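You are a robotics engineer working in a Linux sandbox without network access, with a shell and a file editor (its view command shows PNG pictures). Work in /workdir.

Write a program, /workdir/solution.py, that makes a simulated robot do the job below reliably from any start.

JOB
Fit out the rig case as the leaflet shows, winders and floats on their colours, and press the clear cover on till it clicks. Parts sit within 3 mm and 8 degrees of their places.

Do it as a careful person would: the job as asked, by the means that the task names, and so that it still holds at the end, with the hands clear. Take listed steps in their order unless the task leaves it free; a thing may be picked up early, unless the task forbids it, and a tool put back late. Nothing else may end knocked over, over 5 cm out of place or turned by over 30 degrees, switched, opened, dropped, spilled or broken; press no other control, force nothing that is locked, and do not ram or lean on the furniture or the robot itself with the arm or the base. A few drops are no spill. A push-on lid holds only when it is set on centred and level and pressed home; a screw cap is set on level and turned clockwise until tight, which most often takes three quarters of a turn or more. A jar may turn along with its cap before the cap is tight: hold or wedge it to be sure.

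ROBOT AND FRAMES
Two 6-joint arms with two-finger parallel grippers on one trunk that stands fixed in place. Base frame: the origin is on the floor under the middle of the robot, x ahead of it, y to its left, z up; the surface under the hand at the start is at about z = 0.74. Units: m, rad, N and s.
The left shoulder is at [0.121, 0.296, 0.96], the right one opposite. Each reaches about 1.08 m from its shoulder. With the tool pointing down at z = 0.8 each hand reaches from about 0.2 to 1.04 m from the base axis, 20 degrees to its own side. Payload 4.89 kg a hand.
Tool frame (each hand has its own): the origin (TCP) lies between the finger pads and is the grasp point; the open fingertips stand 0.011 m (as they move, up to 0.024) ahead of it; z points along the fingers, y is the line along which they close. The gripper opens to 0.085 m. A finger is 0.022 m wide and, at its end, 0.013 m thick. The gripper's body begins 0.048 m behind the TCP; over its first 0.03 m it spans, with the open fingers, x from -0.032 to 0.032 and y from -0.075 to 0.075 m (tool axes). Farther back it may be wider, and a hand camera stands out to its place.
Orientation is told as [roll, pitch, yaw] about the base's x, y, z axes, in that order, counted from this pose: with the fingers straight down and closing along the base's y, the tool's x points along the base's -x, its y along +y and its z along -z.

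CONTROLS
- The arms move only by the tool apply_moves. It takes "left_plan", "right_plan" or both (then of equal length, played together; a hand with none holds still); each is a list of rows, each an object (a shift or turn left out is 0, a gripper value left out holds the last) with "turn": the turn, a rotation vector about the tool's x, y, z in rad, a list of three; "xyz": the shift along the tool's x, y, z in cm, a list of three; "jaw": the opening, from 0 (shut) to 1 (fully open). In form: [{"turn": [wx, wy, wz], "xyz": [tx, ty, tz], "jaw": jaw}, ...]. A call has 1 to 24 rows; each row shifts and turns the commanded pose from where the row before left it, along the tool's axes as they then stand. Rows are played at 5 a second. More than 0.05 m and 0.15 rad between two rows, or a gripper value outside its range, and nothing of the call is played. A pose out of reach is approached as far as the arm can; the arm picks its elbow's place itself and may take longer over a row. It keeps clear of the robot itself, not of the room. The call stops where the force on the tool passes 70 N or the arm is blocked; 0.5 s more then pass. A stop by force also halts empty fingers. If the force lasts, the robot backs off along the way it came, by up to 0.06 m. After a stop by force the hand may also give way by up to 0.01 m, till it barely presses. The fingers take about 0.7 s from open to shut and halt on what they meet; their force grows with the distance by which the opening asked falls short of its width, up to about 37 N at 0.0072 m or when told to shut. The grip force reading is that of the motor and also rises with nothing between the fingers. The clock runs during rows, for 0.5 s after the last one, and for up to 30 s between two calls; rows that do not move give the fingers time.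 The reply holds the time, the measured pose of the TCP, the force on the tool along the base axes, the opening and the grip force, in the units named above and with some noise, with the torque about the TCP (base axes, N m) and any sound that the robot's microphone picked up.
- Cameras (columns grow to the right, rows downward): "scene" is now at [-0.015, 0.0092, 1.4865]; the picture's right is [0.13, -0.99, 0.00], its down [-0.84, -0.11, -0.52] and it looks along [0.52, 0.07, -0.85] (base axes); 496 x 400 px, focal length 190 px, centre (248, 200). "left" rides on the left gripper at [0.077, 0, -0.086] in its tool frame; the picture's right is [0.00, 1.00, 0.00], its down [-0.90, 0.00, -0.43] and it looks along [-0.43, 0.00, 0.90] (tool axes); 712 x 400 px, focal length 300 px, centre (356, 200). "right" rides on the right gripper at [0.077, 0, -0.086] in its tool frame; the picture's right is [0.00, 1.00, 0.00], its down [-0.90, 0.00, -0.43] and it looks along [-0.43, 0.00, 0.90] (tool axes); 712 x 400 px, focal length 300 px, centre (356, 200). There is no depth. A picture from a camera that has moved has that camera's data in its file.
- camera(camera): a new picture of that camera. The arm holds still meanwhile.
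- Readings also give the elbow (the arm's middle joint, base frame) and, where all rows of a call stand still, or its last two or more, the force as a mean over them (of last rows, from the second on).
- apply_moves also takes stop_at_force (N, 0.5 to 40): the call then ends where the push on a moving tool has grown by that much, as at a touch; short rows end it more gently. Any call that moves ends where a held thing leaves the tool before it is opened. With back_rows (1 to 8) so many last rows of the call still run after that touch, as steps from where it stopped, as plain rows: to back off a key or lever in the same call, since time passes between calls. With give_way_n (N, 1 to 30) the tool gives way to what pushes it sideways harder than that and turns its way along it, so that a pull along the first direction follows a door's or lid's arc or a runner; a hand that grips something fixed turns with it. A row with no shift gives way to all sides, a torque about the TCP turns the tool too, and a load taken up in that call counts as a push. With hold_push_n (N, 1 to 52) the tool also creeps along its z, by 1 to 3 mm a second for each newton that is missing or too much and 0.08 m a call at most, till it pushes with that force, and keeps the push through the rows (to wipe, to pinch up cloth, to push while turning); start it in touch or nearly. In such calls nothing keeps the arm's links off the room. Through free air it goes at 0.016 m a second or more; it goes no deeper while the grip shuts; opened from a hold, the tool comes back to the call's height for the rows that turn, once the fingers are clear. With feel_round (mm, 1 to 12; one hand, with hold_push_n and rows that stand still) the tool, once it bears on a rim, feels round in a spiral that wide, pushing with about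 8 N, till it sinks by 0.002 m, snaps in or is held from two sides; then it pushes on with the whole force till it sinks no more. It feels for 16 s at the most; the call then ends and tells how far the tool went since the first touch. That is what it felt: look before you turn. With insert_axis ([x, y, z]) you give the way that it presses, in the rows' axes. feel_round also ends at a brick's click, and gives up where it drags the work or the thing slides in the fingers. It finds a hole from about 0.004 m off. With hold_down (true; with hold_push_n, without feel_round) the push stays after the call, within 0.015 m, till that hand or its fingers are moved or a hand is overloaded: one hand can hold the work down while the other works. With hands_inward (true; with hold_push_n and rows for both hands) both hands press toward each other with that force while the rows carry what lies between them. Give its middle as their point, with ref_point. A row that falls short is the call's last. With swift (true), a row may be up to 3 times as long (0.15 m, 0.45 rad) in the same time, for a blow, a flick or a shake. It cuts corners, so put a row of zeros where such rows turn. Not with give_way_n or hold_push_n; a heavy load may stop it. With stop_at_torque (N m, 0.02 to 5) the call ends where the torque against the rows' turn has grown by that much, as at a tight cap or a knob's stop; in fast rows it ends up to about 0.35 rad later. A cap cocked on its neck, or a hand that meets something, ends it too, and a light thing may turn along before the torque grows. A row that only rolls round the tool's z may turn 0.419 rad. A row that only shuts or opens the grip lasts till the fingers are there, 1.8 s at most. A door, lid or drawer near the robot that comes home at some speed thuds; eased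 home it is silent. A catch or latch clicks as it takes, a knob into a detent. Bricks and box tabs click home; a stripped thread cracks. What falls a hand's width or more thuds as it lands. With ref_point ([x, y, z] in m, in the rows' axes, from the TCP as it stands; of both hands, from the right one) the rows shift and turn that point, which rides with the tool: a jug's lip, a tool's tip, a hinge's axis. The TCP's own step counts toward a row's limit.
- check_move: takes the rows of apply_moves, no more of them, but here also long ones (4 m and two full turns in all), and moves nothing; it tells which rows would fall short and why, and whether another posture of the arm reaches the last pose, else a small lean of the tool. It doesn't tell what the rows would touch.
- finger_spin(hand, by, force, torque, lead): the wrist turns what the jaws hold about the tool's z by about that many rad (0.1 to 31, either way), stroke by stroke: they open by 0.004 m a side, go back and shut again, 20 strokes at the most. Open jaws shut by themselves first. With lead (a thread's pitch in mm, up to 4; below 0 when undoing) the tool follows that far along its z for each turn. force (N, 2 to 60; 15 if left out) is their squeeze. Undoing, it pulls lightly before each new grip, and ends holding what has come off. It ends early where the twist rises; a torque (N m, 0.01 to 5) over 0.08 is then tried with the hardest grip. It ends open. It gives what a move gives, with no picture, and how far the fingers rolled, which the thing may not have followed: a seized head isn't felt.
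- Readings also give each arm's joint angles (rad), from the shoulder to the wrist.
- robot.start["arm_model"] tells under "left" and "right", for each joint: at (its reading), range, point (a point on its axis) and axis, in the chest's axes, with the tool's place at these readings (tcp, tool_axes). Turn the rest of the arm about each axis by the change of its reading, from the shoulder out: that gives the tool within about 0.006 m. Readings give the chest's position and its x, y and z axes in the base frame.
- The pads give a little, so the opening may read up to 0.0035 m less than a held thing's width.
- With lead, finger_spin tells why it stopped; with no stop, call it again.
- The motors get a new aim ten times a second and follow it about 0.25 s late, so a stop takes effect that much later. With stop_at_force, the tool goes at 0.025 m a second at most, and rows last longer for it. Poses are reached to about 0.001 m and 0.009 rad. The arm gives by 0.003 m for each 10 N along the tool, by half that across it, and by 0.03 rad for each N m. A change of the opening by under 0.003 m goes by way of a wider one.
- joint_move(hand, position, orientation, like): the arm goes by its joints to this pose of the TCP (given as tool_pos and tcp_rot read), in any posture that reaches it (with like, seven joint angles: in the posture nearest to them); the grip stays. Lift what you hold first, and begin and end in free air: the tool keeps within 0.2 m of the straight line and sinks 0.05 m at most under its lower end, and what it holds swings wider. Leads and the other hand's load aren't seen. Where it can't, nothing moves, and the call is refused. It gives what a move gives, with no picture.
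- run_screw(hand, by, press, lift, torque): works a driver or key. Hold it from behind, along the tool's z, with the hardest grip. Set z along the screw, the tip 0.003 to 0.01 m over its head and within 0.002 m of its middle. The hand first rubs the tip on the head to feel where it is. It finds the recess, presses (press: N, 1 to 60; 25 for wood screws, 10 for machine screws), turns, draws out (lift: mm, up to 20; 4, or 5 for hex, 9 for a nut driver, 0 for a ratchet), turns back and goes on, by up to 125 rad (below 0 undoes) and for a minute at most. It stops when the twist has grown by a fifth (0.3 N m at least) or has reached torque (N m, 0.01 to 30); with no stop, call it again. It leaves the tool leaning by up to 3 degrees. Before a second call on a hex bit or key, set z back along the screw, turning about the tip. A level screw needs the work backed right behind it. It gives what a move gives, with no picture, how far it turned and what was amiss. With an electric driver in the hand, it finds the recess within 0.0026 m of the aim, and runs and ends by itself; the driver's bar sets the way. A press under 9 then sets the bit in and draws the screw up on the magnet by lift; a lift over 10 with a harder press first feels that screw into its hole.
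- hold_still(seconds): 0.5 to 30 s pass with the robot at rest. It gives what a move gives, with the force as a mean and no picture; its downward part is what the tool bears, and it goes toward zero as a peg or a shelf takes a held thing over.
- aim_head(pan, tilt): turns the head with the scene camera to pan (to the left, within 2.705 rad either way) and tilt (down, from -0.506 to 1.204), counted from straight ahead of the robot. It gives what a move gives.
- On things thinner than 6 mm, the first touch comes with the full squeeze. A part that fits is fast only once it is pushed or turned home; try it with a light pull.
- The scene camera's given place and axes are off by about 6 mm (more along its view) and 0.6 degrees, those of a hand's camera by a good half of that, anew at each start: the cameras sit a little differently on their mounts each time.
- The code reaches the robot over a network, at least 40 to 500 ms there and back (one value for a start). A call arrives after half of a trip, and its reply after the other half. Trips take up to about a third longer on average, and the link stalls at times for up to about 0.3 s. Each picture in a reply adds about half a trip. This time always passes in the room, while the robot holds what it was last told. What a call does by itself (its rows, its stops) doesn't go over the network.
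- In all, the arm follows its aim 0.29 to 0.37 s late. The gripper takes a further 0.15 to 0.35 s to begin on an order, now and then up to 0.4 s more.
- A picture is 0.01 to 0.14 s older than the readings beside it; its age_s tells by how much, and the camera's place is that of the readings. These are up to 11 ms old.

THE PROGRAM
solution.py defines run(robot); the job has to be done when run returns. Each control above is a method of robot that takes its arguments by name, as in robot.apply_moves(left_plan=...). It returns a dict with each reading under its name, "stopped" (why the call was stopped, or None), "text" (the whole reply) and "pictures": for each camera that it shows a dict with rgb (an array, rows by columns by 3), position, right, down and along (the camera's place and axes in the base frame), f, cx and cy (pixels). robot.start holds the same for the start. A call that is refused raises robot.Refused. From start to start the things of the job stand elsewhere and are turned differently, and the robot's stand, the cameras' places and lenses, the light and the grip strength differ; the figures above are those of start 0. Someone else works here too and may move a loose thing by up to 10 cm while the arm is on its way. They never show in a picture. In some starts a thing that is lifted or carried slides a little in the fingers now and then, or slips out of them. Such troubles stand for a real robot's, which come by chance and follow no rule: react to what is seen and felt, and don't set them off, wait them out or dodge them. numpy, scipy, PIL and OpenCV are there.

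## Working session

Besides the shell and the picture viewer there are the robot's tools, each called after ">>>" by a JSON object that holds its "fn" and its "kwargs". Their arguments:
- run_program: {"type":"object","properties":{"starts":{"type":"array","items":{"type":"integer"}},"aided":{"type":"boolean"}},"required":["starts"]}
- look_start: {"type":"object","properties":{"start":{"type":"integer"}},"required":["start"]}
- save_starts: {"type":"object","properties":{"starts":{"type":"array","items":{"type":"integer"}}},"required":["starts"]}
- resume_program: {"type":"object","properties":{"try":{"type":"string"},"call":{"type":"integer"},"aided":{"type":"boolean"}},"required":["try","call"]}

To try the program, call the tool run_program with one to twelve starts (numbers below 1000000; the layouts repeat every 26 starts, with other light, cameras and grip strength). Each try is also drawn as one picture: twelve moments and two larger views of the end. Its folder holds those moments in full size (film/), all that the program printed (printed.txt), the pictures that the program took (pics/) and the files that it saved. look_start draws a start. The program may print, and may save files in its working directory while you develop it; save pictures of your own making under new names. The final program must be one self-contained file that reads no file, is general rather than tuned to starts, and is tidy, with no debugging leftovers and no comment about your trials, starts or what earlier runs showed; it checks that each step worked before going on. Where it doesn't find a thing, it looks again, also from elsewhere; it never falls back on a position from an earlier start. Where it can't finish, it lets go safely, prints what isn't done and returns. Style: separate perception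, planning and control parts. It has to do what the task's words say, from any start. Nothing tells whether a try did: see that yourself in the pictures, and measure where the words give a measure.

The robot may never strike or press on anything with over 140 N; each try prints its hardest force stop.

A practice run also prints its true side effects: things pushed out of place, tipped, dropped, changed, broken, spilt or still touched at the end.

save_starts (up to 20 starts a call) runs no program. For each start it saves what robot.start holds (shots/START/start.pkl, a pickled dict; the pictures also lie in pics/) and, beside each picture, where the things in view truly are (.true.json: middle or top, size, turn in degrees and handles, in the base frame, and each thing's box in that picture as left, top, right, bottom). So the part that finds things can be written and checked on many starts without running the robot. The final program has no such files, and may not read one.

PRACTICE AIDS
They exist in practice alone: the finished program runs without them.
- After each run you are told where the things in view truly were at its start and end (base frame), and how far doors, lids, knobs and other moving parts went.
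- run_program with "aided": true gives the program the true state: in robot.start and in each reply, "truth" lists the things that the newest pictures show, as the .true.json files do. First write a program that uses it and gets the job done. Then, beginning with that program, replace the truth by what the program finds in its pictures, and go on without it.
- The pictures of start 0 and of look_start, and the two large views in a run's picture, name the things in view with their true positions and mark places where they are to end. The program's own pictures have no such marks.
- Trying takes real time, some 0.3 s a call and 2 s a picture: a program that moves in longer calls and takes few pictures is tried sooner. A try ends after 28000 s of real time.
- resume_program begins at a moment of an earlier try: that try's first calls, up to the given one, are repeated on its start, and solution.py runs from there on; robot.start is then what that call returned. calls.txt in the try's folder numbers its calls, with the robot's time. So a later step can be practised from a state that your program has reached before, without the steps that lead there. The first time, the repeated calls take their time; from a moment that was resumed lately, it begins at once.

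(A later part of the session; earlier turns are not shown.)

```bash
cd /workdir; ls; wc -l src/*; cat src/h_job.py
```

```text
build.sh
dev
pics
runs
shots
solution.py
src
start0
tab.py
v
    94 src/a_geometry.py
    72 src/b1_models.py
    81 src/b2_shapes.py
    49 src/b3_places.py
   186 src/c1_camera.py
   119 src/c2_case.py
   189 src/c3_things.py
   341 src/c4_scene.py
    93 src/d_kinematics.py
    90 src/e1_terrain.py
   315 src/e2_grasps.py
   251 src/f_hand.py
   228 src/g_lookout.py
   379 src/h_job.py
  2487 total


# ---------------------------------------------------------------- control: carrying one thing

FEELING_ROUND = np.vstack([np.zeros((1, 3)), 1.2 * circle(4), 2.3 * circle(8)[[1, 5, 3, 7, 0, 4, 2, 6]]]) * MM


def held_in(tool, thing, grip):
    """The thing's pose in the tool's frame once the fingers have shut on it, which centres it between them."""
    held = tool.inverse() @ thing
    held.p[1] = grip.tool.inverse().p[1]
    return held


class Carry:
    """Carries out a planned transfer of one thing."""

    def __init__(self, lookout, name, transfer):
        self.lookout, self.scene, self.name, self.shape = lookout, lookout.scene, name, SHAPES[name]
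        self.transfer, self.hand = transfer, lookout.hands[transfer.hand]
        self.held = transfer.grip.tool.inverse()
        self.bottomed = False

    def take(self):
        """Grip the thing and lift it."""
        scene, hand, name, stance = self.scene, self.hand, self.name, self.transfer.take
        if not hand.travel(stance.tool):
            raise Setback("there is no way to it")
        score, pose = scene.refit(name, [hand.look()], scene.poses[name], NEAR)
        note("confirm", name, score, pose)  #DBG
        if score < 0.55 * SURE[self.shape.kind]:
            raise Setback("it isn't where it was")
        free = hand.descend(stance.tool.shifted(0.024 * UP), 4, 4 * MM)
        if free:
            hand.line_up(stance.tool, 0.8 * MM)
            free = hand.lower(stance.tool.p[2], 3, 2 * MM)
        if not free and hand.tool.p[2] > stance.tool.p[2] + 2 * MM:
            print("   touched", (hand.tool.p - stance.tool.p) * 1000)  #DBG
            raise Obstruction("the fingers touched something on the way down", hand.name, stance.tool)
        if self.transfer.grip.feel:
            self.feel_down()
        hand.set_opening(0)
        self.held = held_in(hand.tool, stance.thing, self.transfer.grip)
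        print("   width", hand.opening, self.transfer.grip.width, hand.read("gripper_force"))  #DBG
        self.check_width()
        note("gripped", name, 0, hand.tool @ self.held)  #DBG
        hand.load, hand.load_width = self.held.outward(bulk(name)), self.transfer.grip.width
        hand.rise()

    def feel_down(self):
        """Touch what the thing lies on, and rise by as much as the fingertips advance when they shut."""
        hand, stance, grip = self.hand, self.transfer.take, self.transfer.grip
        advance = fingertip_lead(grip.width) - fingertip_lead(stance.opening)
        free = hand.lower(stance.tool.p[2] - grip.feel - advance, 2.5, 0.8 * MM)
        print("   felt", free, (hand.tool.p - stance.tool.p) * 1000, advance * 1000, hand.read("force"))  #DBG
        hand.lift(np.clip(stance.tool.p[2] - 1.5 * MM - hand.tool.p[2], 0, max(advance - 0.3 * MM, 0)))

    def drag(self):
        """Press the shut fingertips on the thing and draw it along."""
        hand, start, end = self.hand, self.transfer.take.tool, self.transfer.leave.tool
        if not hand.travel(start):
            raise Setback("there is no way to it")
        if hand.descend(start.shifted(0.012 * UP), 4, 4 * MM):
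            hand.line_up(start, 0.8 * MM)
            if not hand.lower(start.p[2] - 4 * MM, 2, MM):
                print("   drag", (hand.tool.p - start.p) * 1000, (end.p - start.p) * 1000)  #DBG
                hand.wipe(end.p - start.p, 3)
                print("   dragged", (hand.tool.p - start.p) * 1000, hand.read("force"))  #DBG
                self.scene.poses[self.name] = self.scene.poses[self.name].shifted(0.7 * (end.p - start.p))
        hand.rise()

    def pass_on(self):
        """Hand the thing over to the other hand, and have that bring it into its place."""
        giver, give, transfer = self.hand, self.transfer.leave, self.transfer.follows
        taker, take = self.lookout.hands[transfer.hand], transfer.take
        taker.set_opening(take.opening)
        if not giver.travel(give.thing @ self.held.inverse()):
            raise Setback("there is no way to the other hand", giver.name, give.tool)
        pose = giver.tool @ self.held @ give.thing.inverse() @ take.thing
        goal = pose @ transfer.grip.tool
        if not taker.travel(goal.shifted(-0.05 * goal.axis)):
            raise Setback("the other hand can't get to it", taker.name, take.tool)
        note("meeting", self.name, 0, pose); taker.look()  #DBG
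        try:
            taker.shift(taker.tool.step_to(goal.shifted(-0.03 * goal.axis)))
            if not taker.move(straight(taker.aim.pose, goal.p - taker.tool.p, 4 * MM), 1, stop_at_force=4):
                raise Setback("the other hand touched it too soon")
            held = held_in(taker.tool, pose, transfer.grip)
            taker.set_opening(0)
            print("   handover", taker.opening, taker.read("force"), giver.read("force"))  #DBG
            if abs(taker.opening - transfer.grip.width) > 2 * MM:
                raise Setback("the other hand didn't get hold of it")
        except Setback:
            taker.back_off(take.opening)
            raise
        self.transfer, self.hand, self.held = transfer, taker, held
        taker.load, taker.load_width = held.outward(bulk(self.name)), transfer.grip.width
        giver.back_off(give.opening)
        self.lookout.use(taker)
        self.insert()

    def check_width(self):
        """Make sure that the fingers have the right thing; the sinkers are told apart by their width."""
        scene, width = self.scene, self.hand.opening
        if self.name in SINKERS and self.transfer.grip.width == self.shape.size[0]:
            for other in set(SINKERS) - scene.seated:
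                if abs(width - SHAPES[other].size[0]) < MM:
                    scene.felt.add(other)
                    scene.relabel(self.name, other, scene.poses[self.name])
        if abs(width - self.transfer.grip.width) > (4 if self.transfer.grip.feel else 2) * MM:
            self.hand.let_go(self.transfer.take.opening)
            scene.doubt(self.name)
            raise Setback("the grip had the wrong width", self.hand.name, self.transfer.take.tool)

    def leave(self, stance):
        self.scene.poses[self.name] = self.hand.tool @ self.held
        self.hand.let_go(stance.opening)

    def set_down(self):
        """Leave the thing on a free spot."""
        hand, stance = self.hand, self.transfer.leave
        goal = stance.thing @ self.held.inverse()
        if not hand.travel(goal):
            raise Setback("there is no way to the free spot")
        free = hand.descend(goal.shifted(-1.5 * MM * UP), 2, 0.8 * MM)
        print("   set down", free, (hand.tool.p - goal.p) * 1000)  #DBG
        if hand.tool.p[2] > goal.p[2] + 0.022:
            raise Obstruction("the spot for it isn't free", hand.name, stance.tool)
        self.leave(stance)

    def put_back(self, stances):
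        """Leave the thing at the first of these stances that the hand gets to, or else right below the hand."""
        hand = self.lookout.use(self.hand)
        for stance in stances:
            goal = stance.thing @ self.held.inverse()
            if hand.travel(goal):
                self.thread(goal, 0.018 if stance is self.transfer.home else 0.04, np.eye(3))
                break
        else:
            hand.lower(TABLE, 3, 2 * MM)
        self.leave(stance)

    def thread(self, goal, depth, axes, beyond=3 * MM):
        """Lower the thing into a holder this deep; where it lands on the rim, feel round for the way in."""
        hand, stops, offsets = self.hand, [], list(FEELING_ROUND @ axes.T)
        while offsets and len(stops) < 18:
            target = goal.shifted(offsets[0])
            hand.line_up(target)
            free = hand.lower(goal.p[2] - beyond, 5, 1.2 * MM)
            miss = hand.tool.p - target.p
            print("   thread", free, offsets[0] * 1000, miss * 1000, hand.read("force"))  #DBG
            stops.append(miss[2])
            repeats = 5 if self.shape.kind == "divider" else 2
            slid = len(stops) >= repeats and np.ptp(stops[-repeats:]) < MM and miss[2] < depth - 3 * MM
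            if free or slid or miss[2] < 2.8 * MM:
                self.bottomed = free or miss[2] < 2.8 * MM
                return True
            if np.hypot(*miss[:2]) < 0.7 * MM or len(stops) > 2:
                offsets.pop(0)
            hand.lift(2.5 * MM)
        return False

    def insert(self):
        """Bring the thing into its place in the case, and leave it there."""
        scene, hand, name, stance = self.scene, self.hand, self.name, self.transfer.leave
        place, fall = scene.case.inverse() @ stance.thing, SHORT_FALL.get(name, 0)
        depth = SEAT_DEPTH[self.shape.kind] - fall
        aside = [0, -3 * MM * (name == "short divider"), depth + 5 * MM]
        goal = lambda shift=0: scene.case @ place.shifted(shift) @ self.held.inverse()
        for _ in range(3):
            if not hand.travel(goal()):
                raise Setback("there is no way to the case")
            if self.case_stays():
                if not hand.descend(goal(aside), 4, 3 * MM):
                    hand.lift(3 * MM)
                if self.case_stays():
                    break
        else:
            raise Setback("the case doesn't stay put")
        if not self.thread(goal(), depth, scene.case.R, 0 if fall else 3 * MM):
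            raise Setback("it doesn't go into its place")
        if name == "cover":
            self.press_home(goal())
        self.leave(stance)

    def case_stays(self):
        """Look at the case, which is loose; False if it has been moved."""
        pose, before = self.hand.tool @ self.held, self.scene.case.outward(CASE_BLOCK)
        note("held", self.name, 0, pose)  #DBG
        self.lookout.track_case(self.hand.look(), [pose.outward(points) for points, _ in self.shape.pieces])
        return np.abs(self.scene.case.outward(CASE_BLOCK) - before).max() < 6 * MM

    def press_home(self, goal):
        hand = self.hand
        for force in (32, 40):
            hand.lower(goal.p[2] - 0.015, force, MM)
            print("   pressed", force, (hand.tool.p - goal.p) * 1000, hand.sounds[-3:])  #DBG
            if any("snap" in sound or "click" in sound for sound in hand.sounds[-4:]):
                return
        raise NoClick("it doesn't click")


# ---------------------------------------------------------------- control: the job

class Job:
    def __init__(self, robot):
        readings = dict(robot.start)
        self.hands = {name: Hand(robot, name, readings) for name in HANDS}
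        self.lookout = Lookout(self.hands)
        self.scene = self.lookout.scene
        self.shunned = []

    def planner(self, name, without=()):
        planner = Planner({hand.name: hand.arm for hand in self.lookout.ready_hands()}, self.scene, name, without)
        planner.refused += self.shunned
        return planner

    def checked(self, planner, plan):
        """The first transfer of this planning function that the robot itself finds within reach, or None."""
        for _ in range(14):
            transfer = plan()
            if transfer is None:
                break
            hand = self.lookout.use(self.hands[transfer.hand])
            hand.set_opening(transfer.take.opening)
            short = [stance.tool for stance in (transfer.take, transfer.leave) if not hand.can_reach(stance.tool)]
            print("   plan", transfer.hand, round(transfer.cost, 1), transfer.grip.cost, "refused", len(short))  #DBG
            if not short:
                return transfer
            planner.refused += [(hand.name, tool) for tool in short]
        return None

    def carry_out(self, name, transfer, ending):
        """Take the thing and end with this step. After a setback the hand is left empty and clear."""
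        carry = Carry(self.lookout, name, transfer)
        try:
            try:
                carry.take()
                ending(carry)
            except Setback:
                if carry.hand.holding:
                    carry.put_back([self.planner(name).refuge(carry.transfer), carry.transfer.home])
                raise
        finally:
            hand = carry.hand
            if hand.load_width:
                note("lost", name, 0, hand.tool)  #DBG
                pose = hand.tool @ carry.held
                self.scene.poses[name] = Pose([*pose.p[:2], TABLE + 0.02], pose.R)
                hand.let_go(hand.opening + 0.008)
        return carry

    def set_aside(self, planner, shunned=None):
        """Move the planner's thing to a free spot, away from the shunned point; False if there is no way."""
        scene, name = self.scene, planner.name
        transfer = self.checked(planner, lambda: planner.stopover(scene.poses[name], scene.drop_point(name), shunned))
        if transfer is not None:
            self.carry_out(name, transfer, Carry.set_down)
        return transfer is not None

    def drag_clear(self, planner):
        """Draw the planner's thing off what hems it in; False if there is no way."""
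        name = planner.name
        transfer = self.checked(planner, lambda: planner.drag(self.scene.poses[name]))
        if transfer is not None:
            Carry(self.lookout, name, transfer).drag()
        return transfer is not None

    def make_room(self, name):
        """Move a loose neighbour away that keeps the fingers from this thing; False if there is none."""
        scene, start = self.scene, self.scene.poses[name]
        gaps = {other: np.linalg.norm(pose.p - start.p) for other, pose in scene.poses.items()
                if other != name and other not in scene.seated and SHAPES[other].round}
        for other in sorted(gaps, key=gaps.get):
            if (gaps[other] < 0.08 + SHAPES[name].reach and self.planner(name, [other]).can_take(start)
                    and self.lookout.locate(other) and self.set_aside(self.planner(other), start.p)):
                return True
        return False

    def advance(self, name):
        """Bring a thing that has just been seen one step nearer to its place; False if there is no way."""
        scene, planner = self.scene, self.planner(name)
        start, seat = scene.poses[name], scene.drop_point(name)
        transfer = self.checked(planner, lambda: planner.transfer(start, [seat]))
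        if transfer is None and name in HOLDERS:
            transfer = self.checked(planner, lambda: planner.handover(start, seat))
        if transfer is not None:
            carry = self.carry_out(name, transfer, Carry.pass_on if transfer.follows else Carry.insert)
            self.check_seats([name], [carry.hand.look()], wary=not carry.bottomed)
            return True
        return SHAPES[name].round and self.set_aside(planner) or self.make_room(name) or self.drag_clear(planner)

    def check_seats(self, names, views, wary=False):
        """Count as seated those of these things that the views, or else a closer look, find in their places."""
        scene = self.scene
        self.lookout.track_case(views[-1])
        for name in names:
            scene.seated.add(name)
            scene.move_case(scene.case)
            doubtful = wary or not scene.shows_seated(name, views)
            if doubtful and self.lookout.locate(name) and not scene.at_seat(name, scene.poses[name]):
                print(f"{name}: it isn't in its place")
                scene.seated.remove(name)
            scene.move_case(scene.case)

    def fit_part(self, name):
        """Go on with one thing till it sits in its place or nothing more can be done about it."""
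        scene = self.scene
        self.shunned, scene.doubted = [], []
        for _ in range(10):
            try:
                if name in scene.seated:
                    return
                if not self.lookout.locate(name):
                    print(f"{name}: it can't be found")
                    return
                if name != "cover" and scene.at_seat(name, scene.poses[name]):
                    scene.seated.add(name)
                elif not self.advance(name):
                    print(f"{name}: the fingers can't get at it")
                    if not (self.shunned or scene.doubt(name)):
                        return
                    self.shunned = []
            except Setback as setback:
                print(f"{name}: {setback}")
                if isinstance(setback, NoClick):
                    return
                if setback.tool is not None:
                    self.shunned.append((setback.hand, setback.tool))
                if isinstance(setback, Obstruction):
                    point = setback.tool.p
                    self.lookout.find_loose(self.lookout.survey(point, 0.14), point, 0.14)
                    self.lookout.locate("cover")

    def secure(self, name):
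        """Stand a thing that is about to topple off the board on a safe spot, before the board gets jogged."""
        try:
            if self.scene.on_brink(name) and self.lookout.locate(name) and self.scene.on_brink(name):
                self.set_aside(self.planner(name))
        except Setback as setback:
            print(f"{name}: {setback}")

    def do(self):
        scene, parts = self.scene, [name for name in SHAPES if name != "cover"]
        if not self.lookout.get_bearings():
            return
        for name, pose in self.scene.poses.items(): note("survey", name, 0, pose)  #DBG
        for name in parts:
            self.secure(name)
        for _ in range(3):
            for name in parts:
                self.fit_part(name)
            views = self.lookout.case_views(self.lookout.ready_hands()[0], CALIBRATION_VIEWS[::2])
            if views:
                self.check_seats([name for name in parts if name in scene.seated], views)
            if scene.seated.issuperset(parts):
                self.fit_part("cover")
            if "cover" in scene.seated:
                return

    def withdraw(self):
        """Set down what a hand may still hold, and bring the hands out of the way."""
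        for hand in self.hands.values():
            if hand.holding:
                hand.lower(TABLE, 3, 2 * MM)
                hand.let_go(hand.opening + 0.008)
        self.lookout.hand.park()


def run(robot):
    job = Job(robot)
    for step in (job.do, job.withdraw):
        try:
            step()
        except Exception as trouble:
            print("CRASH " + traceback.format_exc()[-1500:])  #DBG
            print(f"Gave up: {trouble}")
    undone = [name for name in SHAPES if name not in job.scene.seated]
    print("Not in place: " + ", ".join(undone) if undone else "The rig case is fitted out and closed.")
```

```bash
cd /workdir; cat src/a_geometry.py src/b1_models.py src/b2_shapes.py src/b3_places.py
```

```text
import functools
import itertools

import cv2
import numpy as np
from scipy.spatial.transform import Rotation

MM = 1e-3
UP = np.array([0.0, 0.0, 1.0])
TOOL_DOWN = np.diag([-1.0, 1.0, -1.0])
HANDS = ("left", "right")


# ---------------------------------------------------------------- geometry

def unit(v):
    v = np.asarray(v, float)
    return v / np.maximum(np.linalg.norm(v, axis=-1, keepdims=True), 1e-12)


def wrap(angle):
    return (angle + np.pi) % (2 * np.pi) - np.pi


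def turn(vector):
    """Rotation matrix (or a stack of them) of a rotation vector."""
    return Rotation.from_rotvec(vector).as_matrix()


def turn_vector(matrix):
    return Rotation.from_matrix(matrix).as_rotvec()


def yawed(angle):
    return turn(np.multiply.outer(angle, UP))


def swing(source, target):
    """Rotation vector of the shortest turn from one direction to another."""
    axis = np.cross(source, target)
    sine = np.linalg.norm(axis)
    if sine < 1e-9:
        if np.dot(source, target) > 0:
            return np.zeros(3)
        return np.pi * unit(np.cross(source, np.eye(3)[np.argmin(np.abs(source))]))
    return axis / sine * np.arctan2(sine, np.dot(source, target))


def angle_between(a, b):
    return float(np.arccos(np.clip(np.dot(unit(a), unit(b)), -1, 1)))


class Pose:
    """A rigid placement: origin p and axes R (as columns)."""

    def __init__(self, p=(0, 0, 0), R=None):
        self.p = np.array(p, float)
        self.R = np.eye(3) if R is None else np.array(R, float)

    def __matmul__(self, other):
        return Pose(self.p + self.R @ other.p, self.R @ other.R)

    def inverse(self):
        return Pose(-self.R.T @ self.p, self.R.T)

    def outward(self, points):
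        """Own coordinates to outer ones."""
        return np.asarray(points) @ self.R.T + self.p

    def inward(self, points):
        return (np.asarray(points) - self.p) @ self.R

    def shifted(self, shift):
        return Pose(self.p + shift, self.R)

    def nudged(self, step):
        """Shifted by step[:3] and turned about its origin by step[3:]."""
        return Pose(self.p + step[:3], turn(step[3:]) @ self.R)

    def step_to(self, other):
        """The step that nudges this pose onto the other."""
        return np.r_[other.p - self.p, turn_vector(other.R @ self.R.T)]

    @property
    def axis(self):
        return self.R[:, 2]

    @property
    def yaw(self):
        return float(np.arctan2(self.R[1, 0], self.R[0, 0]))


def level_pose(x, y, z, yaw):
    return Pose([x, y, z], yawed(yaw))


# ---------------------------------------------------------------- shapes of the things

TABLE = 0.74
FULL_OPENING = 0.085

# The case, in mm from its middle on the table. Rings are x, y, top and outer radius.
CUPS = np.array([[-93.1, -38, 21.5, 11.15], [-56, -38, 21.5, 13.15], [-15, -38, 21.5, 15.15]])
POSTS = np.array([[50, -38, 19.5, 8.1], [92, -38, 19.5, 8.1]])
TUB_RING = np.array([87, 36, 17.5, 25.2])
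RINGS = np.vstack([CUPS, POSTS, TUB_RING])
POCKETS = np.array([[-97.0 + 34 * k, 36] for k in range(5)])
POCKET_SIDE = (11.5, 20.0, 22.4)
RIM = (119.8, 71.9, 22.7)


def circle(count):
    angles = np.arange(count) * 2 * np.pi / count
    return np.stack([np.cos(angles), np.sin(angles), np.zeros(count)], 1)


def case_edges():
    """Points on the outer top edges of the case's walls, with their outward directions."""
    points, outward = [], []
    for x, y, top, radius in RINGS:
        rays = circle(int(3 * radius) + 8)
        points.append([x, y, top] + radius * rays)
        outward.append(rays)

    def straight(middle, direction, half, spacing):
        along = np.cross(UP, direction)
        points.append(middle + np.outer(np.arange(-half, half + 0.01, spacing), along))
        outward.append(np.tile(direction, (len(points[-1]), 1)))

    for sign in (-1.0, 1.0):
        straight([sign * RIM[0], 0, RIM[2]], [sign, 0, 0], 65, 5)
        straight([0, sign * RIM[1], RIM[2]], [0, sign, 0], 115, 5)
        for x, y in POCKETS:
            straight([x + sign * POCKET_SIDE[0], y, POCKET_SIDE[2]], [sign, 0, 0], 16, 4)
    return np.vstack(points) * MM, np.vstack(outward)


def in_walls(points):
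    """Whether any of these points of the case's frame lies within one of its walls."""
    flat, height = points[:, None, :2] / MM, points[:, 2:] / MM
    across, along = np.moveaxis(np.abs(flat - POCKETS), 2, 0)
    walls = (((np.abs(flat) - RIM[:2]).max(2), RIM[2]),
             (np.where(along < POCKET_SIDE[1], across - POCKET_SIDE[0], 1), POCKET_SIDE[2]),
             (np.linalg.norm(flat - RINGS[:, :2], axis=2) - RINGS[:, 3], RINGS[:, 2]))
    return any(((-2.5 < beyond) & (beyond < 0) & (height < top - 1)).any() for beyond, top in walls)


def box_corners(low, high):
    return np.array(list(itertools.product(*zip(low, high))), float)


def fingertip_lead(opening):
    """How far the fingertips stand ahead of the TCP at this opening."""
    sine = (opening / 2 - 5.2 * MM) / (57.15 * MM)
    return 24.4 * MM - 57.15 * MM * (1 - np.sqrt(1 - sine ** 2))


def finger_boxes(opening):
    """Boxes (low and high corner, tool frame) round both fingers and their links."""
    pad, tip = opening / 2 / MM, fingertip_lead(opening) / MM
    boxes = [((-11, pad, tip - 6), (11, pad + 10, tip)),
             ((-11, pad, tip - 42), (11, pad + 13, tip - 6)),
             ((-18, max(pad - 6, 0), tip - 58), (18, pad + 33, tip - 40)),
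             ((-19, 0, -100), (19, max(pad + 33, 66), tip - 54))]
    mirrored = [((a[0], -b[1], a[2]), (b[0], -a[1], b[2])) for a, b in boxes]
    return np.array(boxes + mirrored) * MM


def lathe(profile):
    """Points on the rings of a profile of (radius, height) in mm."""
    return np.vstack([radius * circle(40) + [0, 0, height] for radius, height in profile]) * MM


def block(length, width, low, high, x=0.0, y=0.0):
    return box_corners((x - length / 2, y - width / 2, low), (x + length / 2, y + width / 2, high)) * MM


def ring(radius, top, x, y):
    return lathe([(radius, 0), (radius, top)]) + [x * MM, y * MM, 0]


def pocket(x, y, floor):
    return [block(23, 40, 0, floor + 18, x, y), block(17, 54, 0, floor + 12, x, y)]


class Shape:
    """A thing's form round its middle: convex pieces, each with the paints that it shows.

    Round things have their axis along z, long ones their length along x."""

    def __init__(self, kind, size, pieces):
        self.kind, self.pieces = kind, pieces
        self.size = np.array(size) * MM
        self.points = np.vstack([points for points, _ in pieces])
        self.reach = np.linalg.norm(self.points, axis=1).max()
        self.round = kind in ("winder", "tub", "sinker", "float")

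    def depth(self, axes):
        """How far it reaches below its middle when turned like this."""
        return -(self.points @ axes[2]).min()


def winder(colour):
    profile = [(25.2, -8), (26, -7.2), (26, 7.2), (25.2, 8)]
    return Shape("winder", (52, 52, 16), [(lathe(profile), (colour, "line"))])


def sinker(diameter):
    radius, half = diameter / 2, 11 + diameter / 2
    profile = [(radius - 1, -half), (radius, 1 - half), (radius, half - 14), (2.5, half - 5)]
    return Shape("sinker", (diameter, diameter, 2 * half), [(lathe(profile), ("lead",))])


def bobber(colour):
    body = [(3, -13), (9, -7.5), (12.4, 1), (12.4, 9), (9, 17.5), (3, 22)]
    return Shape("float", (25, 25, 54), [(lathe(body), (colour,)),
                                         (lathe([(2.5, -27), (2.5, -13)]), ("black",)),
                                         (lathe([(1.5, 22), (1.5, 27)]), ("black",))])


def cover():
    bar = np.vstack([block(88.5, 12, 30.5, 40.5), block(85.5, 15, 30.5, 40.5), block(85.5, 12, 29, 42)])
    posts = [block(10, 13, 16, 29, x) for x in (-38.5, 38.5)]
    return Shape("cover", (247, 151, 84), [(piece, ("black",)) for piece in (bar, *posts)])


def divider(length):
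    return Shape("divider", (length, 4, 42), [(block(length, 4, -21, 21), ("white", "pale"))])


SHAPES = {
    "long divider": divider(231),
    "short divider": divider(65),
    **{f"{colour} winder": winder(colour) for colour in ("red", "orange", "yellow", "green", "blue")},
    "tub": Shape("tub", (42, 42, 34), [(lathe([(21, 10), (21, 17)]), ("blue",)),
                                       (lathe([(20, -17), (20, 10)]), ("white", "pale"))]),
    "small sinker": sinker(14),
    "medium sinker": sinker(18),
    "large sinker": sinker(22),
    "orange float": bobber("orange"),
    "white float": bobber("white"),
    "cover": cover(),
}
BOARD = Shape("board", (340, 280, 9), [(block(340, 280, 0, 9), ("wood",))])
BOARD_TOP = TABLE + 9 * MM
HOLDERS = {"long divider": (0.0, 0.02, 0.03), "short divider": (-0.07, -0.105, 0.03)}
LEAFLET_WIDTH, LEAFLET_DEPTH, LEAFLET_HEIGHT = 0.42, 0.19, 0.265

BOARD_BODIES = ([BOARD.points] + [body for x in (-110, -55, 0, 55, 110) for body in pocket(x, 95, 9)]
                + [ring(8.5, 24, x, -40) for x in (-65, 130)]
                + [ring(radius, 17.5, x, -40) for x, radius in ((-130, 13.5), (0, 11.5), (65, 15.5))]
                + [block(10, 14, 0, 26, x, y) for x, y in ((-97, -105), (-43, -105), (-98, 20), (98, 20))])
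CASE_FLOOR = 5
CASE_BLOCK = block(247, 151, 0, 23)
CASE_BODIES = ([block(247, 151, 0, CASE_FLOOR)]
               + [block(6.5, 151, 0, 23, x=x) for x in (-120.2, 120.2)]
               + [block(247, 6.5, 0, 23, y=y) for y in (-72.2, 72.2)]
               + [block(8, 11, 0, 23, x=x) for x in (-113, 113)]
               + [block(11, 8, 0, 23, 18, y) for y in (-65, -7)]
               + [body for x, y in POCKETS for body in pocket(x, y, CASE_FLOOR)]
               + [ring(radius, top, x, y) for x, y, top, radius in RINGS])
COVER_BLOCK = block(247, 151, -42, 20)
COVER_LEDGE = 12
WINDER_COLOURS = ("red", "orange", "yellow", "green", "blue")
FLOAT_COLOURS = ("orange", "white")
SINKERS = ("small sinker", "medium sinker", "large sinker")

# How far each kind goes down into its holder, and how far short of the bottom the fingers must leave it.
SEAT_DEPTH = {"divider": 17.7 * MM, "winder": 17.4 * MM, "tub": 12.5 * MM, "sinker": 16.5 * MM,
              "float": 14.5 * MM, "cover": 10.7 * MM}
SHORT_FALL = {"small sinker": 7.5 * MM, "medium sinker": 3.5 * MM}


def upright(shape):
    """The axes of a thing that stands as it does in the case."""
    return turn([0, np.pi / 2, 0]) if shape.kind == "winder" else np.eye(3)


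def bulk(name):
    """Points round all of a thing, also where it is clear."""
    return np.vstack([COVER_BLOCK, SHAPES[name].points]) if name == "cover" else SHAPES[name].points


def seats(pocket_colours, post_colours):
    """Each thing's place in the case, given the colours of the pockets and posts in their order."""
    spots = {"long divider": (0, 0), "short divider": (18, -35.5), "tub": TUB_RING[:2], "cover": (0, 0),
             **dict(zip(SINKERS, CUPS[:, :2])),
             **{f"{colour} winder": spot for colour, spot in zip(pocket_colours, POCKETS)},
             **{f"{colour} float": spot for colour, spot in zip(post_colours, POSTS[:, :2])}}
    places = {}
    for name, spot in spots.items():
        shape = SHAPES[name]
        axes = yawed(np.pi / 2) if name == "short divider" else upright(shape)
        height = shape.size[2] / 2 + COVER_LEDGE * MM if name == "cover" else shape.depth(axes) + CASE_FLOOR * MM
        places[name] = Pose([*np.multiply(spot, MM), height], axes)
    return places
```

```bash
cd /workdir; cat src/c4_scene.py
```

```text
# ---------------------------------------------------------------- perception: the scene

WORK_AREA = np.array([[0.14, -0.6], [0.95, 0.6]])

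# The scores at which a thing counts as found in a survey, as seen in its seat, and as fitted beyond doubt.
FOUND = {"winder": 0.55, "tub": 0.53, "float": 0.41, "sinker": 0.43, "divider": 0.4, "cover": 0.35}
SEEN = {"winder": 0.4, "tub": 0.35, "float": 0.3, "divider": 0.3, "cover": 0.4}
GOOD = {"winder": 0.7, "tub": 0.65, "float": 0.6, "sinker": 0.55}


def attitudes(shape, tilts, spacing):
    """Axes of a round thing, tilted by each of these degrees and to all sides, about this far (rad) apart."""
    found = []
    for tilt in np.radians([tilt for tilt in tilts if tilt <= 90 or shape.kind != "winder"]):
        span = np.pi if shape.kind == "winder" and tilt > 1.5 else 2 * np.pi
        found += lying(max(1, round(span * np.sin(tilt) / spacing)), span, tilt)
    return found


def lying(count, span, tilt=np.pi / 2):
    return [yawed(yaw) @ turn([0, tilt, 0]) for yaw in np.arange(count) * span / count]


def alike(pose, other, distance):
    return np.linalg.norm(pose.p - other.p) < distance and angle_between(pose.axis, other.axis) < np.radians(8)


def find_board(views):
    """The board that has the long divider in its holder."""
    sights = [(view, view.clear) for view in views]
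    fits = []
    for rough in spot_oblongs(views, ("wood",), *WORK_AREA, BOARD_TOP, BOARD.size[:2], 0.03, 0.005):
        _, pose = fit_shape(sights, BOARD, Pose([*rough.p[:2], TABLE], rough.R), RESTING, (12,) + FAR)
        for board in (pose, pose @ Pose(R=yawed(np.pi))):
            held = [sweep(sights, SHAPES[name], [board @ Pose(place)], shift_grid(0.01))[0][0]
                    for name, place in HOLDERS.items()]
            fits.append((np.mean(held), board))
    score, board = best_of(fits)
    return board if score > 0.2 else None


def find_leaflet(views, board):
    """The middle of the foot of the leaflet that leans behind the board, x running along it."""
    step = 4 * MM
    cells = floor_grid((-0.3, 0.14), (0.65, 0.55), 0, step)
    grid = board.outward(cells)
    white = sum(view.at(view.paint("white") * view.clear, grid) for view in views)
    table = sum(view.at(view.paint("table") * view.clear, grid) for view in views)
    paper = cv2.morphologyEx((white > table + 0.3).astype(np.float32), cv2.MORPH_CLOSE, np.ones((5, 5)))
    bare = (table > white + 0.3).astype(np.float32)
    half = int(LEAFLET_WIDTH / 2 / step) + 12
    own = floor_grid([-half] * 2, [half + 1] * 2, 0, 1) * step
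    fits = []
    for yaw in np.radians(np.arange(-20, 21, 1)):
        x, y, _ = np.moveaxis(own @ yawed(yaw), -1, 0)
        sheet = (np.abs(x) < LEAFLET_WIDTH / 2) & (y > 0) & (y < 0.03)
        border = (np.abs(x) < LEAFLET_WIDTH / 2 + 0.03) & (np.abs(y) < 0.03) & ~sheet
        template = (sheet / sheet.sum() - border / border.sum()).astype(np.float32)
        scores = cv2.filter2D(paper - bare, -1, template, borderType=cv2.BORDER_CONSTANT)
        _, score, _, (column, row) = cv2.minMaxLoc(scores)
        fits.append((score, board @ Pose(cells[row, column], yawed(yaw))))
    score, leaflet = best_of(fits)
    return leaflet if score > 0.5 else None


class Scene:
    """What is known of the table: the case, the board, the leaflet and the loose things."""

    def __init__(self):
        self.case = self.board = self.leaflet = None
        self.poses, self.seats, self.seated, self.felt = {}, {}, set(), set()
        self.doubted = []

    def move_case(self, case):
        """Give the case a new pose, and with it the things that sit in it."""
        self.case = case
        self.poses.update({name: case @ self.seats[name] for name in self.seated})

    def relabel(self, name, other, pose):
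        """What was taken for one thing is the other; so the first may be where the other was thought to be."""
        self.poses.pop(name, None)
        if other in self.poses and np.linalg.norm(self.poses[other].p - pose.p) > 0.015:
            self.poses[name] = self.poses[other]
        self.poses[other] = pose

    def doubt(self, name):
        """The grey walls of the case can pass for a sinker: set such a sighting aside. True if it was one."""
        suspect = name in SINKERS and name in self.poses and self.in_case(self.poses[name].p)
        if suspect:
            self.doubted.append(self.poses[name].p)
        return suspect

    def bodies(self, without=()):
        """The convex pieces of the known things."""
        return [pose.outward(points) for name, pose in self.poses.items() if name not in without
                for points, _ in SHAPES[name].pieces]

    def sights(self, views, point, without=()):
        """The nearest views that show this point, each with a mask of what doesn't hide it."""
        showing = [view for view in views if view.at(view.clear, point + 0.015 * circle(8)).mean() > 0.3]
        bodies = [body for body in self.bodies(without) if np.linalg.norm(body.mean(0) - point) < 0.15]
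        sights = []
        for view in sorted(showing, key=lambda view: np.linalg.norm(view.pose.p - point))[:4]:
            eye = view.pose.p
            nearer = [body for body in bodies
                      if np.linalg.norm(body - eye, axis=1).min() < np.linalg.norm(point - eye)]
            sights.append((view, view.clear * (1 - view.covered(nearer, 1))))
        return sights

    def off_board(self, points):
        """How far points lie outside of the board's edge, seen from above."""
        return (np.abs(self.board.inward(points))[..., :2] - BOARD.size[:2] / 2).max(-1)

    def on_brink(self, name):
        """Whether this is a winder that stands on the board's very edge, where the least jog topples it."""
        pose = self.poses.get(name)
        return bool(pose and SHAPES[name].kind == "winder" and abs(pose.axis[2]) < 0.2
                    and pose.p[2] > TABLE + 0.03 and abs(self.off_board(pose.p)) < 6.5 * MM)

    def inland(self, points):
        """How far points lie within the span of board, case, cover and leaflet, which is surely over the table."""
        known = [self.board.outward(BOARD.points), self.case.outward(CASE_BLOCK)]
        known += [self.poses["cover"].outward(COVER_BLOCK)] if "cover" in self.poses else []
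        known += [self.leaflet.outward(block(LEAFLET_WIDTH / MM, 0, 0, 0))] if self.leaflet else []
        hull = cv2.convexHull(np.vstack(known)[:, :2].astype(np.float32))
        return np.array([cv2.pointPolygonTest(hull, (float(x), float(y)), True) for x, y, _ in points])

    def supports(self, point):
        """Heights of the surfaces that a thing near this point may rest on."""
        beyond = self.off_board(point)
        return ([TABLE] * bool(beyond > -0.015 and not self.in_case(point, -0.015))
                + [TABLE + CASE_FLOOR * MM] * self.in_case(point, 0.015) + [BOARD_TOP] * bool(beyond < 0.015))

    def plausible(self, shape, pose):
        """Whether a thing at this pose neither sinks into the stand, table, board or case nor floats over them."""
        points = pose.outward(shape.points)
        beyond = self.off_board(points)
        if pose.p[0] < STAND_EDGES[1, 0] + 4 * MM or (points[:, 2] < np.where(beyond < -3 * MM, BOARD_TOP, TABLE) - 4 * MM).any():
            return False
        if self.in_case(pose.p, 0.012):
            core = np.vstack([pose.p + share * (points - pose.p) for share in (0.25, 0.5, 0.75)])
            return not (shape.round and in_walls(self.case.inward(core)))
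        return self.off_board(pose.p) < 2 * MM or points[:, 2].min() < TABLE + 5 * MM

    def taken(self, point, without=()):
        """Whether this point lies within a known thing or the leaflet, or where a sighting was in doubt."""
        if any(np.linalg.norm(point - other) < 0.01 for other in self.doubted):
            return True
        if self.leaflet is not None:
            x, y, _ = self.leaflet.inward(point)
            if abs(x) < LEAFLET_WIDTH / 2 + 0.01 and y > 0:
                return True
        return any((np.abs(pose.inward(point)) < SHAPES[name].size / 2 + MM).all()
                   for name, pose in self.poses.items() if name not in without)

    def on_table(self, views, point):
        """Whether the point is in the case or has table or board round it."""
        ring = np.array([*point[:2], TABLE]) + 0.035 * circle(24)
        return self.in_case(point) or presence(views, ("table", "wood"), ring).mean() > 0.25

    def in_case(self, point, margin=0.0):
        return bool((np.abs(self.case.inward(point)[:2]) < np.array(RIM[:2]) * MM + margin).all())

    def fit_round(self, name, sights, point, closely=False):
        """The best fit of a round part near this point: standing, lying or leaning."""
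        shape = SHAPES[name]

        def swept(attitudes, heights, shifts):
            guesses = [Pose([*point[:2], height + shape.depth(axes)], axes) for axes in attitudes for height in heights]
            return [fit for fit in ranked(sweep(sights, shape, guesses, shifts)) if self.plausible(shape, fit[1])]

        def best_fit(starts, stiffness, reaches):
            fits = [fit_shape(sights, shape, pose, stiffness, reaches) for _, pose in starts]
            return best_of(rate(sights, shape, fit) for fit in fits if self.plausible(shape, fit[1]))

        starts = swept(attitudes(shape, (0, 90), 0.4), self.supports(point), shift_grid(0.028 if closely else 0.018))[:4]
        if best_of(starts)[0] < 0.12:
            return 0.0, None
        if closely:
            point = starts[0][1].p
            starts = swept(attitudes(shape, (0, 90), 0.13), self.supports(point), shift_grid(0.012))[:4]
        resting = best_fit(starts, RESTING, NEAR)
        if resting[0] < GOOD[shape.kind] and (closely or shape.kind in ("winder", "tub")):
            tilts = range(15, 180, 15) if closely else (25, 55)
            lifts = np.arange(0, 0.05 if self.in_case(point, 0.012) else 0.02, 0.002)
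            starts += swept(attitudes(shape, tilts, 0.27 if closely else 0.6), self.supports(point)[:1],
                            shift_grid(0.015, lifts))[:5]
        free = best_fit(starts, LOOSE, FAR[2:] + (1.2,))
        if free[0] <= resting[0] + {"winder": 0.0, "tub": 0.02}.get(shape.kind, 0.05):
            return resting
        rests = shape.kind in ("sinker", "float") and resting[1] and alike(free[1], resting[1], 4.5 * MM)
        return (free[0], resting[1]) if rests else free

    def search_round(self, views, name, low, high, without):
        """Fits of a round part within the bounds."""
        shape = SHAPES[name]
        radius = {"winder": 0.016, "tub": 0.018, "float": 0.011, "sinker": 0.008}[shape.kind]
        height = TABLE + {"tub": 0.038, "float": 0.034}.get(shape.kind, 0.022)
        paints = ("dull",) if shape.kind == "sinker" else shape.pieces[0][1][:1]
        low = max(low[0], STAND_EDGES[1, 0] + 7 * MM), low[1]
        points = [point for point in patches(views, paints, low, high, height, radius)
                  if not self.in_case(point, -0.003) and not self.taken(point, without) and self.on_table(views, point)]
        sighted = [(self.sights(views, point, without), point) for point in points[:12 if radius < 0.015 else 3]]
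        return [self.fit_round(name, sights, point) for sights, point in sighted if sights]

    def search_case(self, views, name):
        """Fits of a round part that has fallen into the case."""
        points = self.case.outward(floor_grid((-0.096, -0.048), (0.1, 0.05), 0.022, 0.048).reshape(-1, 3))
        sighted = [(self.sights(views, point, [name]), point) for point in points]
        fits = [self.fit_round(name, sights, point, closely=True) for sights, point in sighted if sights]
        if name in SINKERS and self.shows_seated(name, views):
            fits.append((1.0, self.seat(name)))
        return [(score, pose, name) for score, pose in fits if pose is not None and not self.taken(pose.p, [name])]

    def search_upright(self, views, name, low, high):
        """Fits of a divider or the cover within the bounds."""
        shape = SHAPES[name]
        corners, paints = shape.pieces[0]
        fits = []
        for height in ([TABLE, TABLE + 0.02] if shape.kind == "cover" else [BOARD_TOP]):
            top = height + shape.size[2]
            for rough in spot_oblongs(views, paints[:1], low, high, top, np.ptp(corners, axis=0)[:2], 0.012, 0.002):
                guess = rough.shifted(-shape.size[2] / 2 * UP)
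                score, pose = self.refit(name, views, guess, LENGTHWISE, LOOSE)
                fits += [self.refit(name, views, guess), (score - 0.08, pose)]
        return fits

    def search_fallen(self, views, name, low, high):
        """Fits of a divider that lies or leans within the bounds."""
        shape, fits = SHAPES[name], []
        angles = np.arange(-2, 3) * 0.011 / shape.reach
        for rough in spot_oblongs(views, ("white",), low, high, TABLE + 0.02, (shape.size[0], 0.03), 0.012, 0.003):
            sights = self.sights(views, rough.p, [name])
            if not sights or self.taken(rough.p, [name]):
                continue

            def fitted(attitudes, heights, lifts, stiffness, count):
                guesses = [Pose([*rough.p[:2], height + shape.depth(axes)], axes) for axes in attitudes for height in heights]
                starts = [fit for fit in ranked(sweep(sights, shape, guesses, shift_grid(0.02, lifts)))
                          if self.plausible(shape, fit[1])]
                return best_of(fit_shape(sights, shape, pose, stiffness, LENGTHWISE) for _, pose in starts[:count])

            rolled = lambda yaw, pitch, roll: yawed(rough.yaw + yaw) @ turn([0, pitch, 0]) @ turn([roll, 0, 0])
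            flat = fitted([rolled(yaw, 0, np.pi / 2) for yaw in angles], (TABLE, BOARD_TOP), (0.0,), RESTING, 3)
            leaning = itertools.starmap(rolled, itertools.product(angles[1:-1], angles, np.arange(12) * np.pi / 12))
            score, pose = fitted(leaning, (TABLE,), np.arange(0, 0.04, 0.003), LOOSE, 5)
            fits += [flat, (score - 0.06, pose)]
        return fits

    def search(self, views, names, low, high):
        """Fits (score, pose, name) of these things within the bounds."""
        def fits_of(name):
            if SHAPES[name].round:
                return self.search_round(views, name, low, high, names)
            fits = self.search_upright(views, name, low, high)
            return fits if name == "cover" else fits + self.search_fallen(views, name, low, high)

        return [(score, pose, name) for name in names if views for score, pose in fits_of(name) if pose is not None]

    def sights_of(self, name, views, pose):
        return self.sights(views, pose.outward(SHAPES[name].pieces[0][0].mean(0)), [name])

    def refit(self, name, views, guess, reaches=FAR[1:], stiffness=None, floor=0.0):
        """The fit of a thing near its guessed pose."""
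        shape, sights = SHAPES[name], self.sights_of(name, views, guess)
        if stiffness is None:
            stiffness = {"winder": LOOSE, "tub": LOOSE, "divider": LEVEL}.get(shape.kind, RESTING)
        fit = fit_shape(sights, shape, guess, stiffness, reaches, floor=floor)
        return rate(sights, shape, fit) if shape.round and sights else fit

    def fit_closely(self, name, views, guess):
        """The best fit of a thing that close views show near this pose."""
        sights = self.sights_of(name, views, guess)
        if not sights:
            return 0.0, None
        fits = [self.refit(name, views, guess)]
        if SHAPES[name].round:
            fits.append(self.fit_round(name, sights, guess.p, closely=True))
        elif name == "cover" or fits[0][0] < 0.75 or abs(guess.axis[2]) < 0.99:
            fits += [fit[:2] for fit in self.search(views, [name], *around(guess.p, 0.03))]
        fits = [fit for fit in fits if fit[1] is not None and not self.taken(fit[1].p, [name])]
        if name in SINKERS:
            eyes = [all(shows_eye(view, SHAPES[name], pose) for view, _ in sights) for _, pose in fits]
            fits = [(score + 0.08 * eye, pose) for (score, pose), eye in zip(fits, eyes) if eye or not self.in_case(pose.p)]
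            if np.linalg.norm(guess.p - self.seat(name).p) < 0.03 and self.shows_seated(name, views):
                fits.append((0.6, self.seat(name)))
        return best_of(fits)

    def seat(self, name):
        return self.case @ self.seats[name]

    def drop_point(self, name):
        """Where the fingers leave a thing: in its seat, or as little over it as they can."""
        return self.seat(name).shifted(SHORT_FALL.get(name, 0) * UP)

    def at_seat(self, name, pose):
        """Whether a thing at this pose sits in its place. Its holder leaves it less play than is allowed here."""
        seat, shape = self.seat(name), SHAPES[name]
        offset, lean = pose.p - seat.p, angle_between(pose.axis, seat.axis)
        if shape.kind in ("winder", "divider"):
            lean = min(lean, np.pi - lean)
        return bool(np.hypot(*offset[:2]) < (4.5 if shape.round else 2.8) * MM
                    and abs(offset[2]) < 3.5 * MM and lean < np.radians(8))

    def shows_seated(self, name, views):
        """Whether the views show the thing in its place. An empty cup has a sinker's outline, but no eye."""
        if name in SINKERS:
            print("   eye", name, [bool(shows_eye_over_cup(view, SHAPES[name], self.seat(name))) for view in views])  #DBG
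            return 2 * sum(shows_eye_over_cup(view, SHAPES[name], self.seat(name)) for view in views) >= len(views)
        score, pose = self.refit(name, views, self.seat(name), NEAR, RESTING, floor=TABLE + RIM[2] * MM)
        note("seated?", name, score, pose)  #DBG
        return score > SEEN[SHAPES[name].kind] and self.at_seat(name, pose)

    def refresh(self, views, point, without):
        """Refine the poses of the loose things near a point."""
        for name, guess in self.poses.items():
            if name != without and name not in self.seated and np.linalg.norm(guess.p - point) < 0.1:
                score, pose = self.refit(name, views, guess)
                if score > 0.6:
                    self.poses[name] = pose

    def track_board(self, views):
        """Update the pose of the board, which is loose, and of the things on it."""
        bodies = self.bodies() + [self.case.outward(CASE_BLOCK)]
        sights = [(view, view.clear * (1 - view.covered(bodies, 2))) for view in views]
        score, board = fit_shape(sights, BOARD, self.board, RESTING, (14,) + FAR)
        if score > 0.6 and np.abs(board.outward(BOARD.points) - self.board.outward(BOARD.points)).max() > 3 * MM:
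            print("   board moved", (board.p - self.board.p) * 1000)  #DBG
            motion = board @ self.board.inverse()
            self.poses.update({name: motion @ pose for name, pose in self.poses.items() if self.off_board(pose.p) < 0})
            self.board = board

    def assign(self, names, fits):
        """Give each of these things its best fit that no better one claims; the rest are unknown."""
        for name in names:
            self.poses.pop(name, None)
        for score, pose, name in ranked(fits):
            if name not in self.poses and score > FOUND[SHAPES[name].kind] and not self.taken(pose.p):
                self.poses[name] = pose
```

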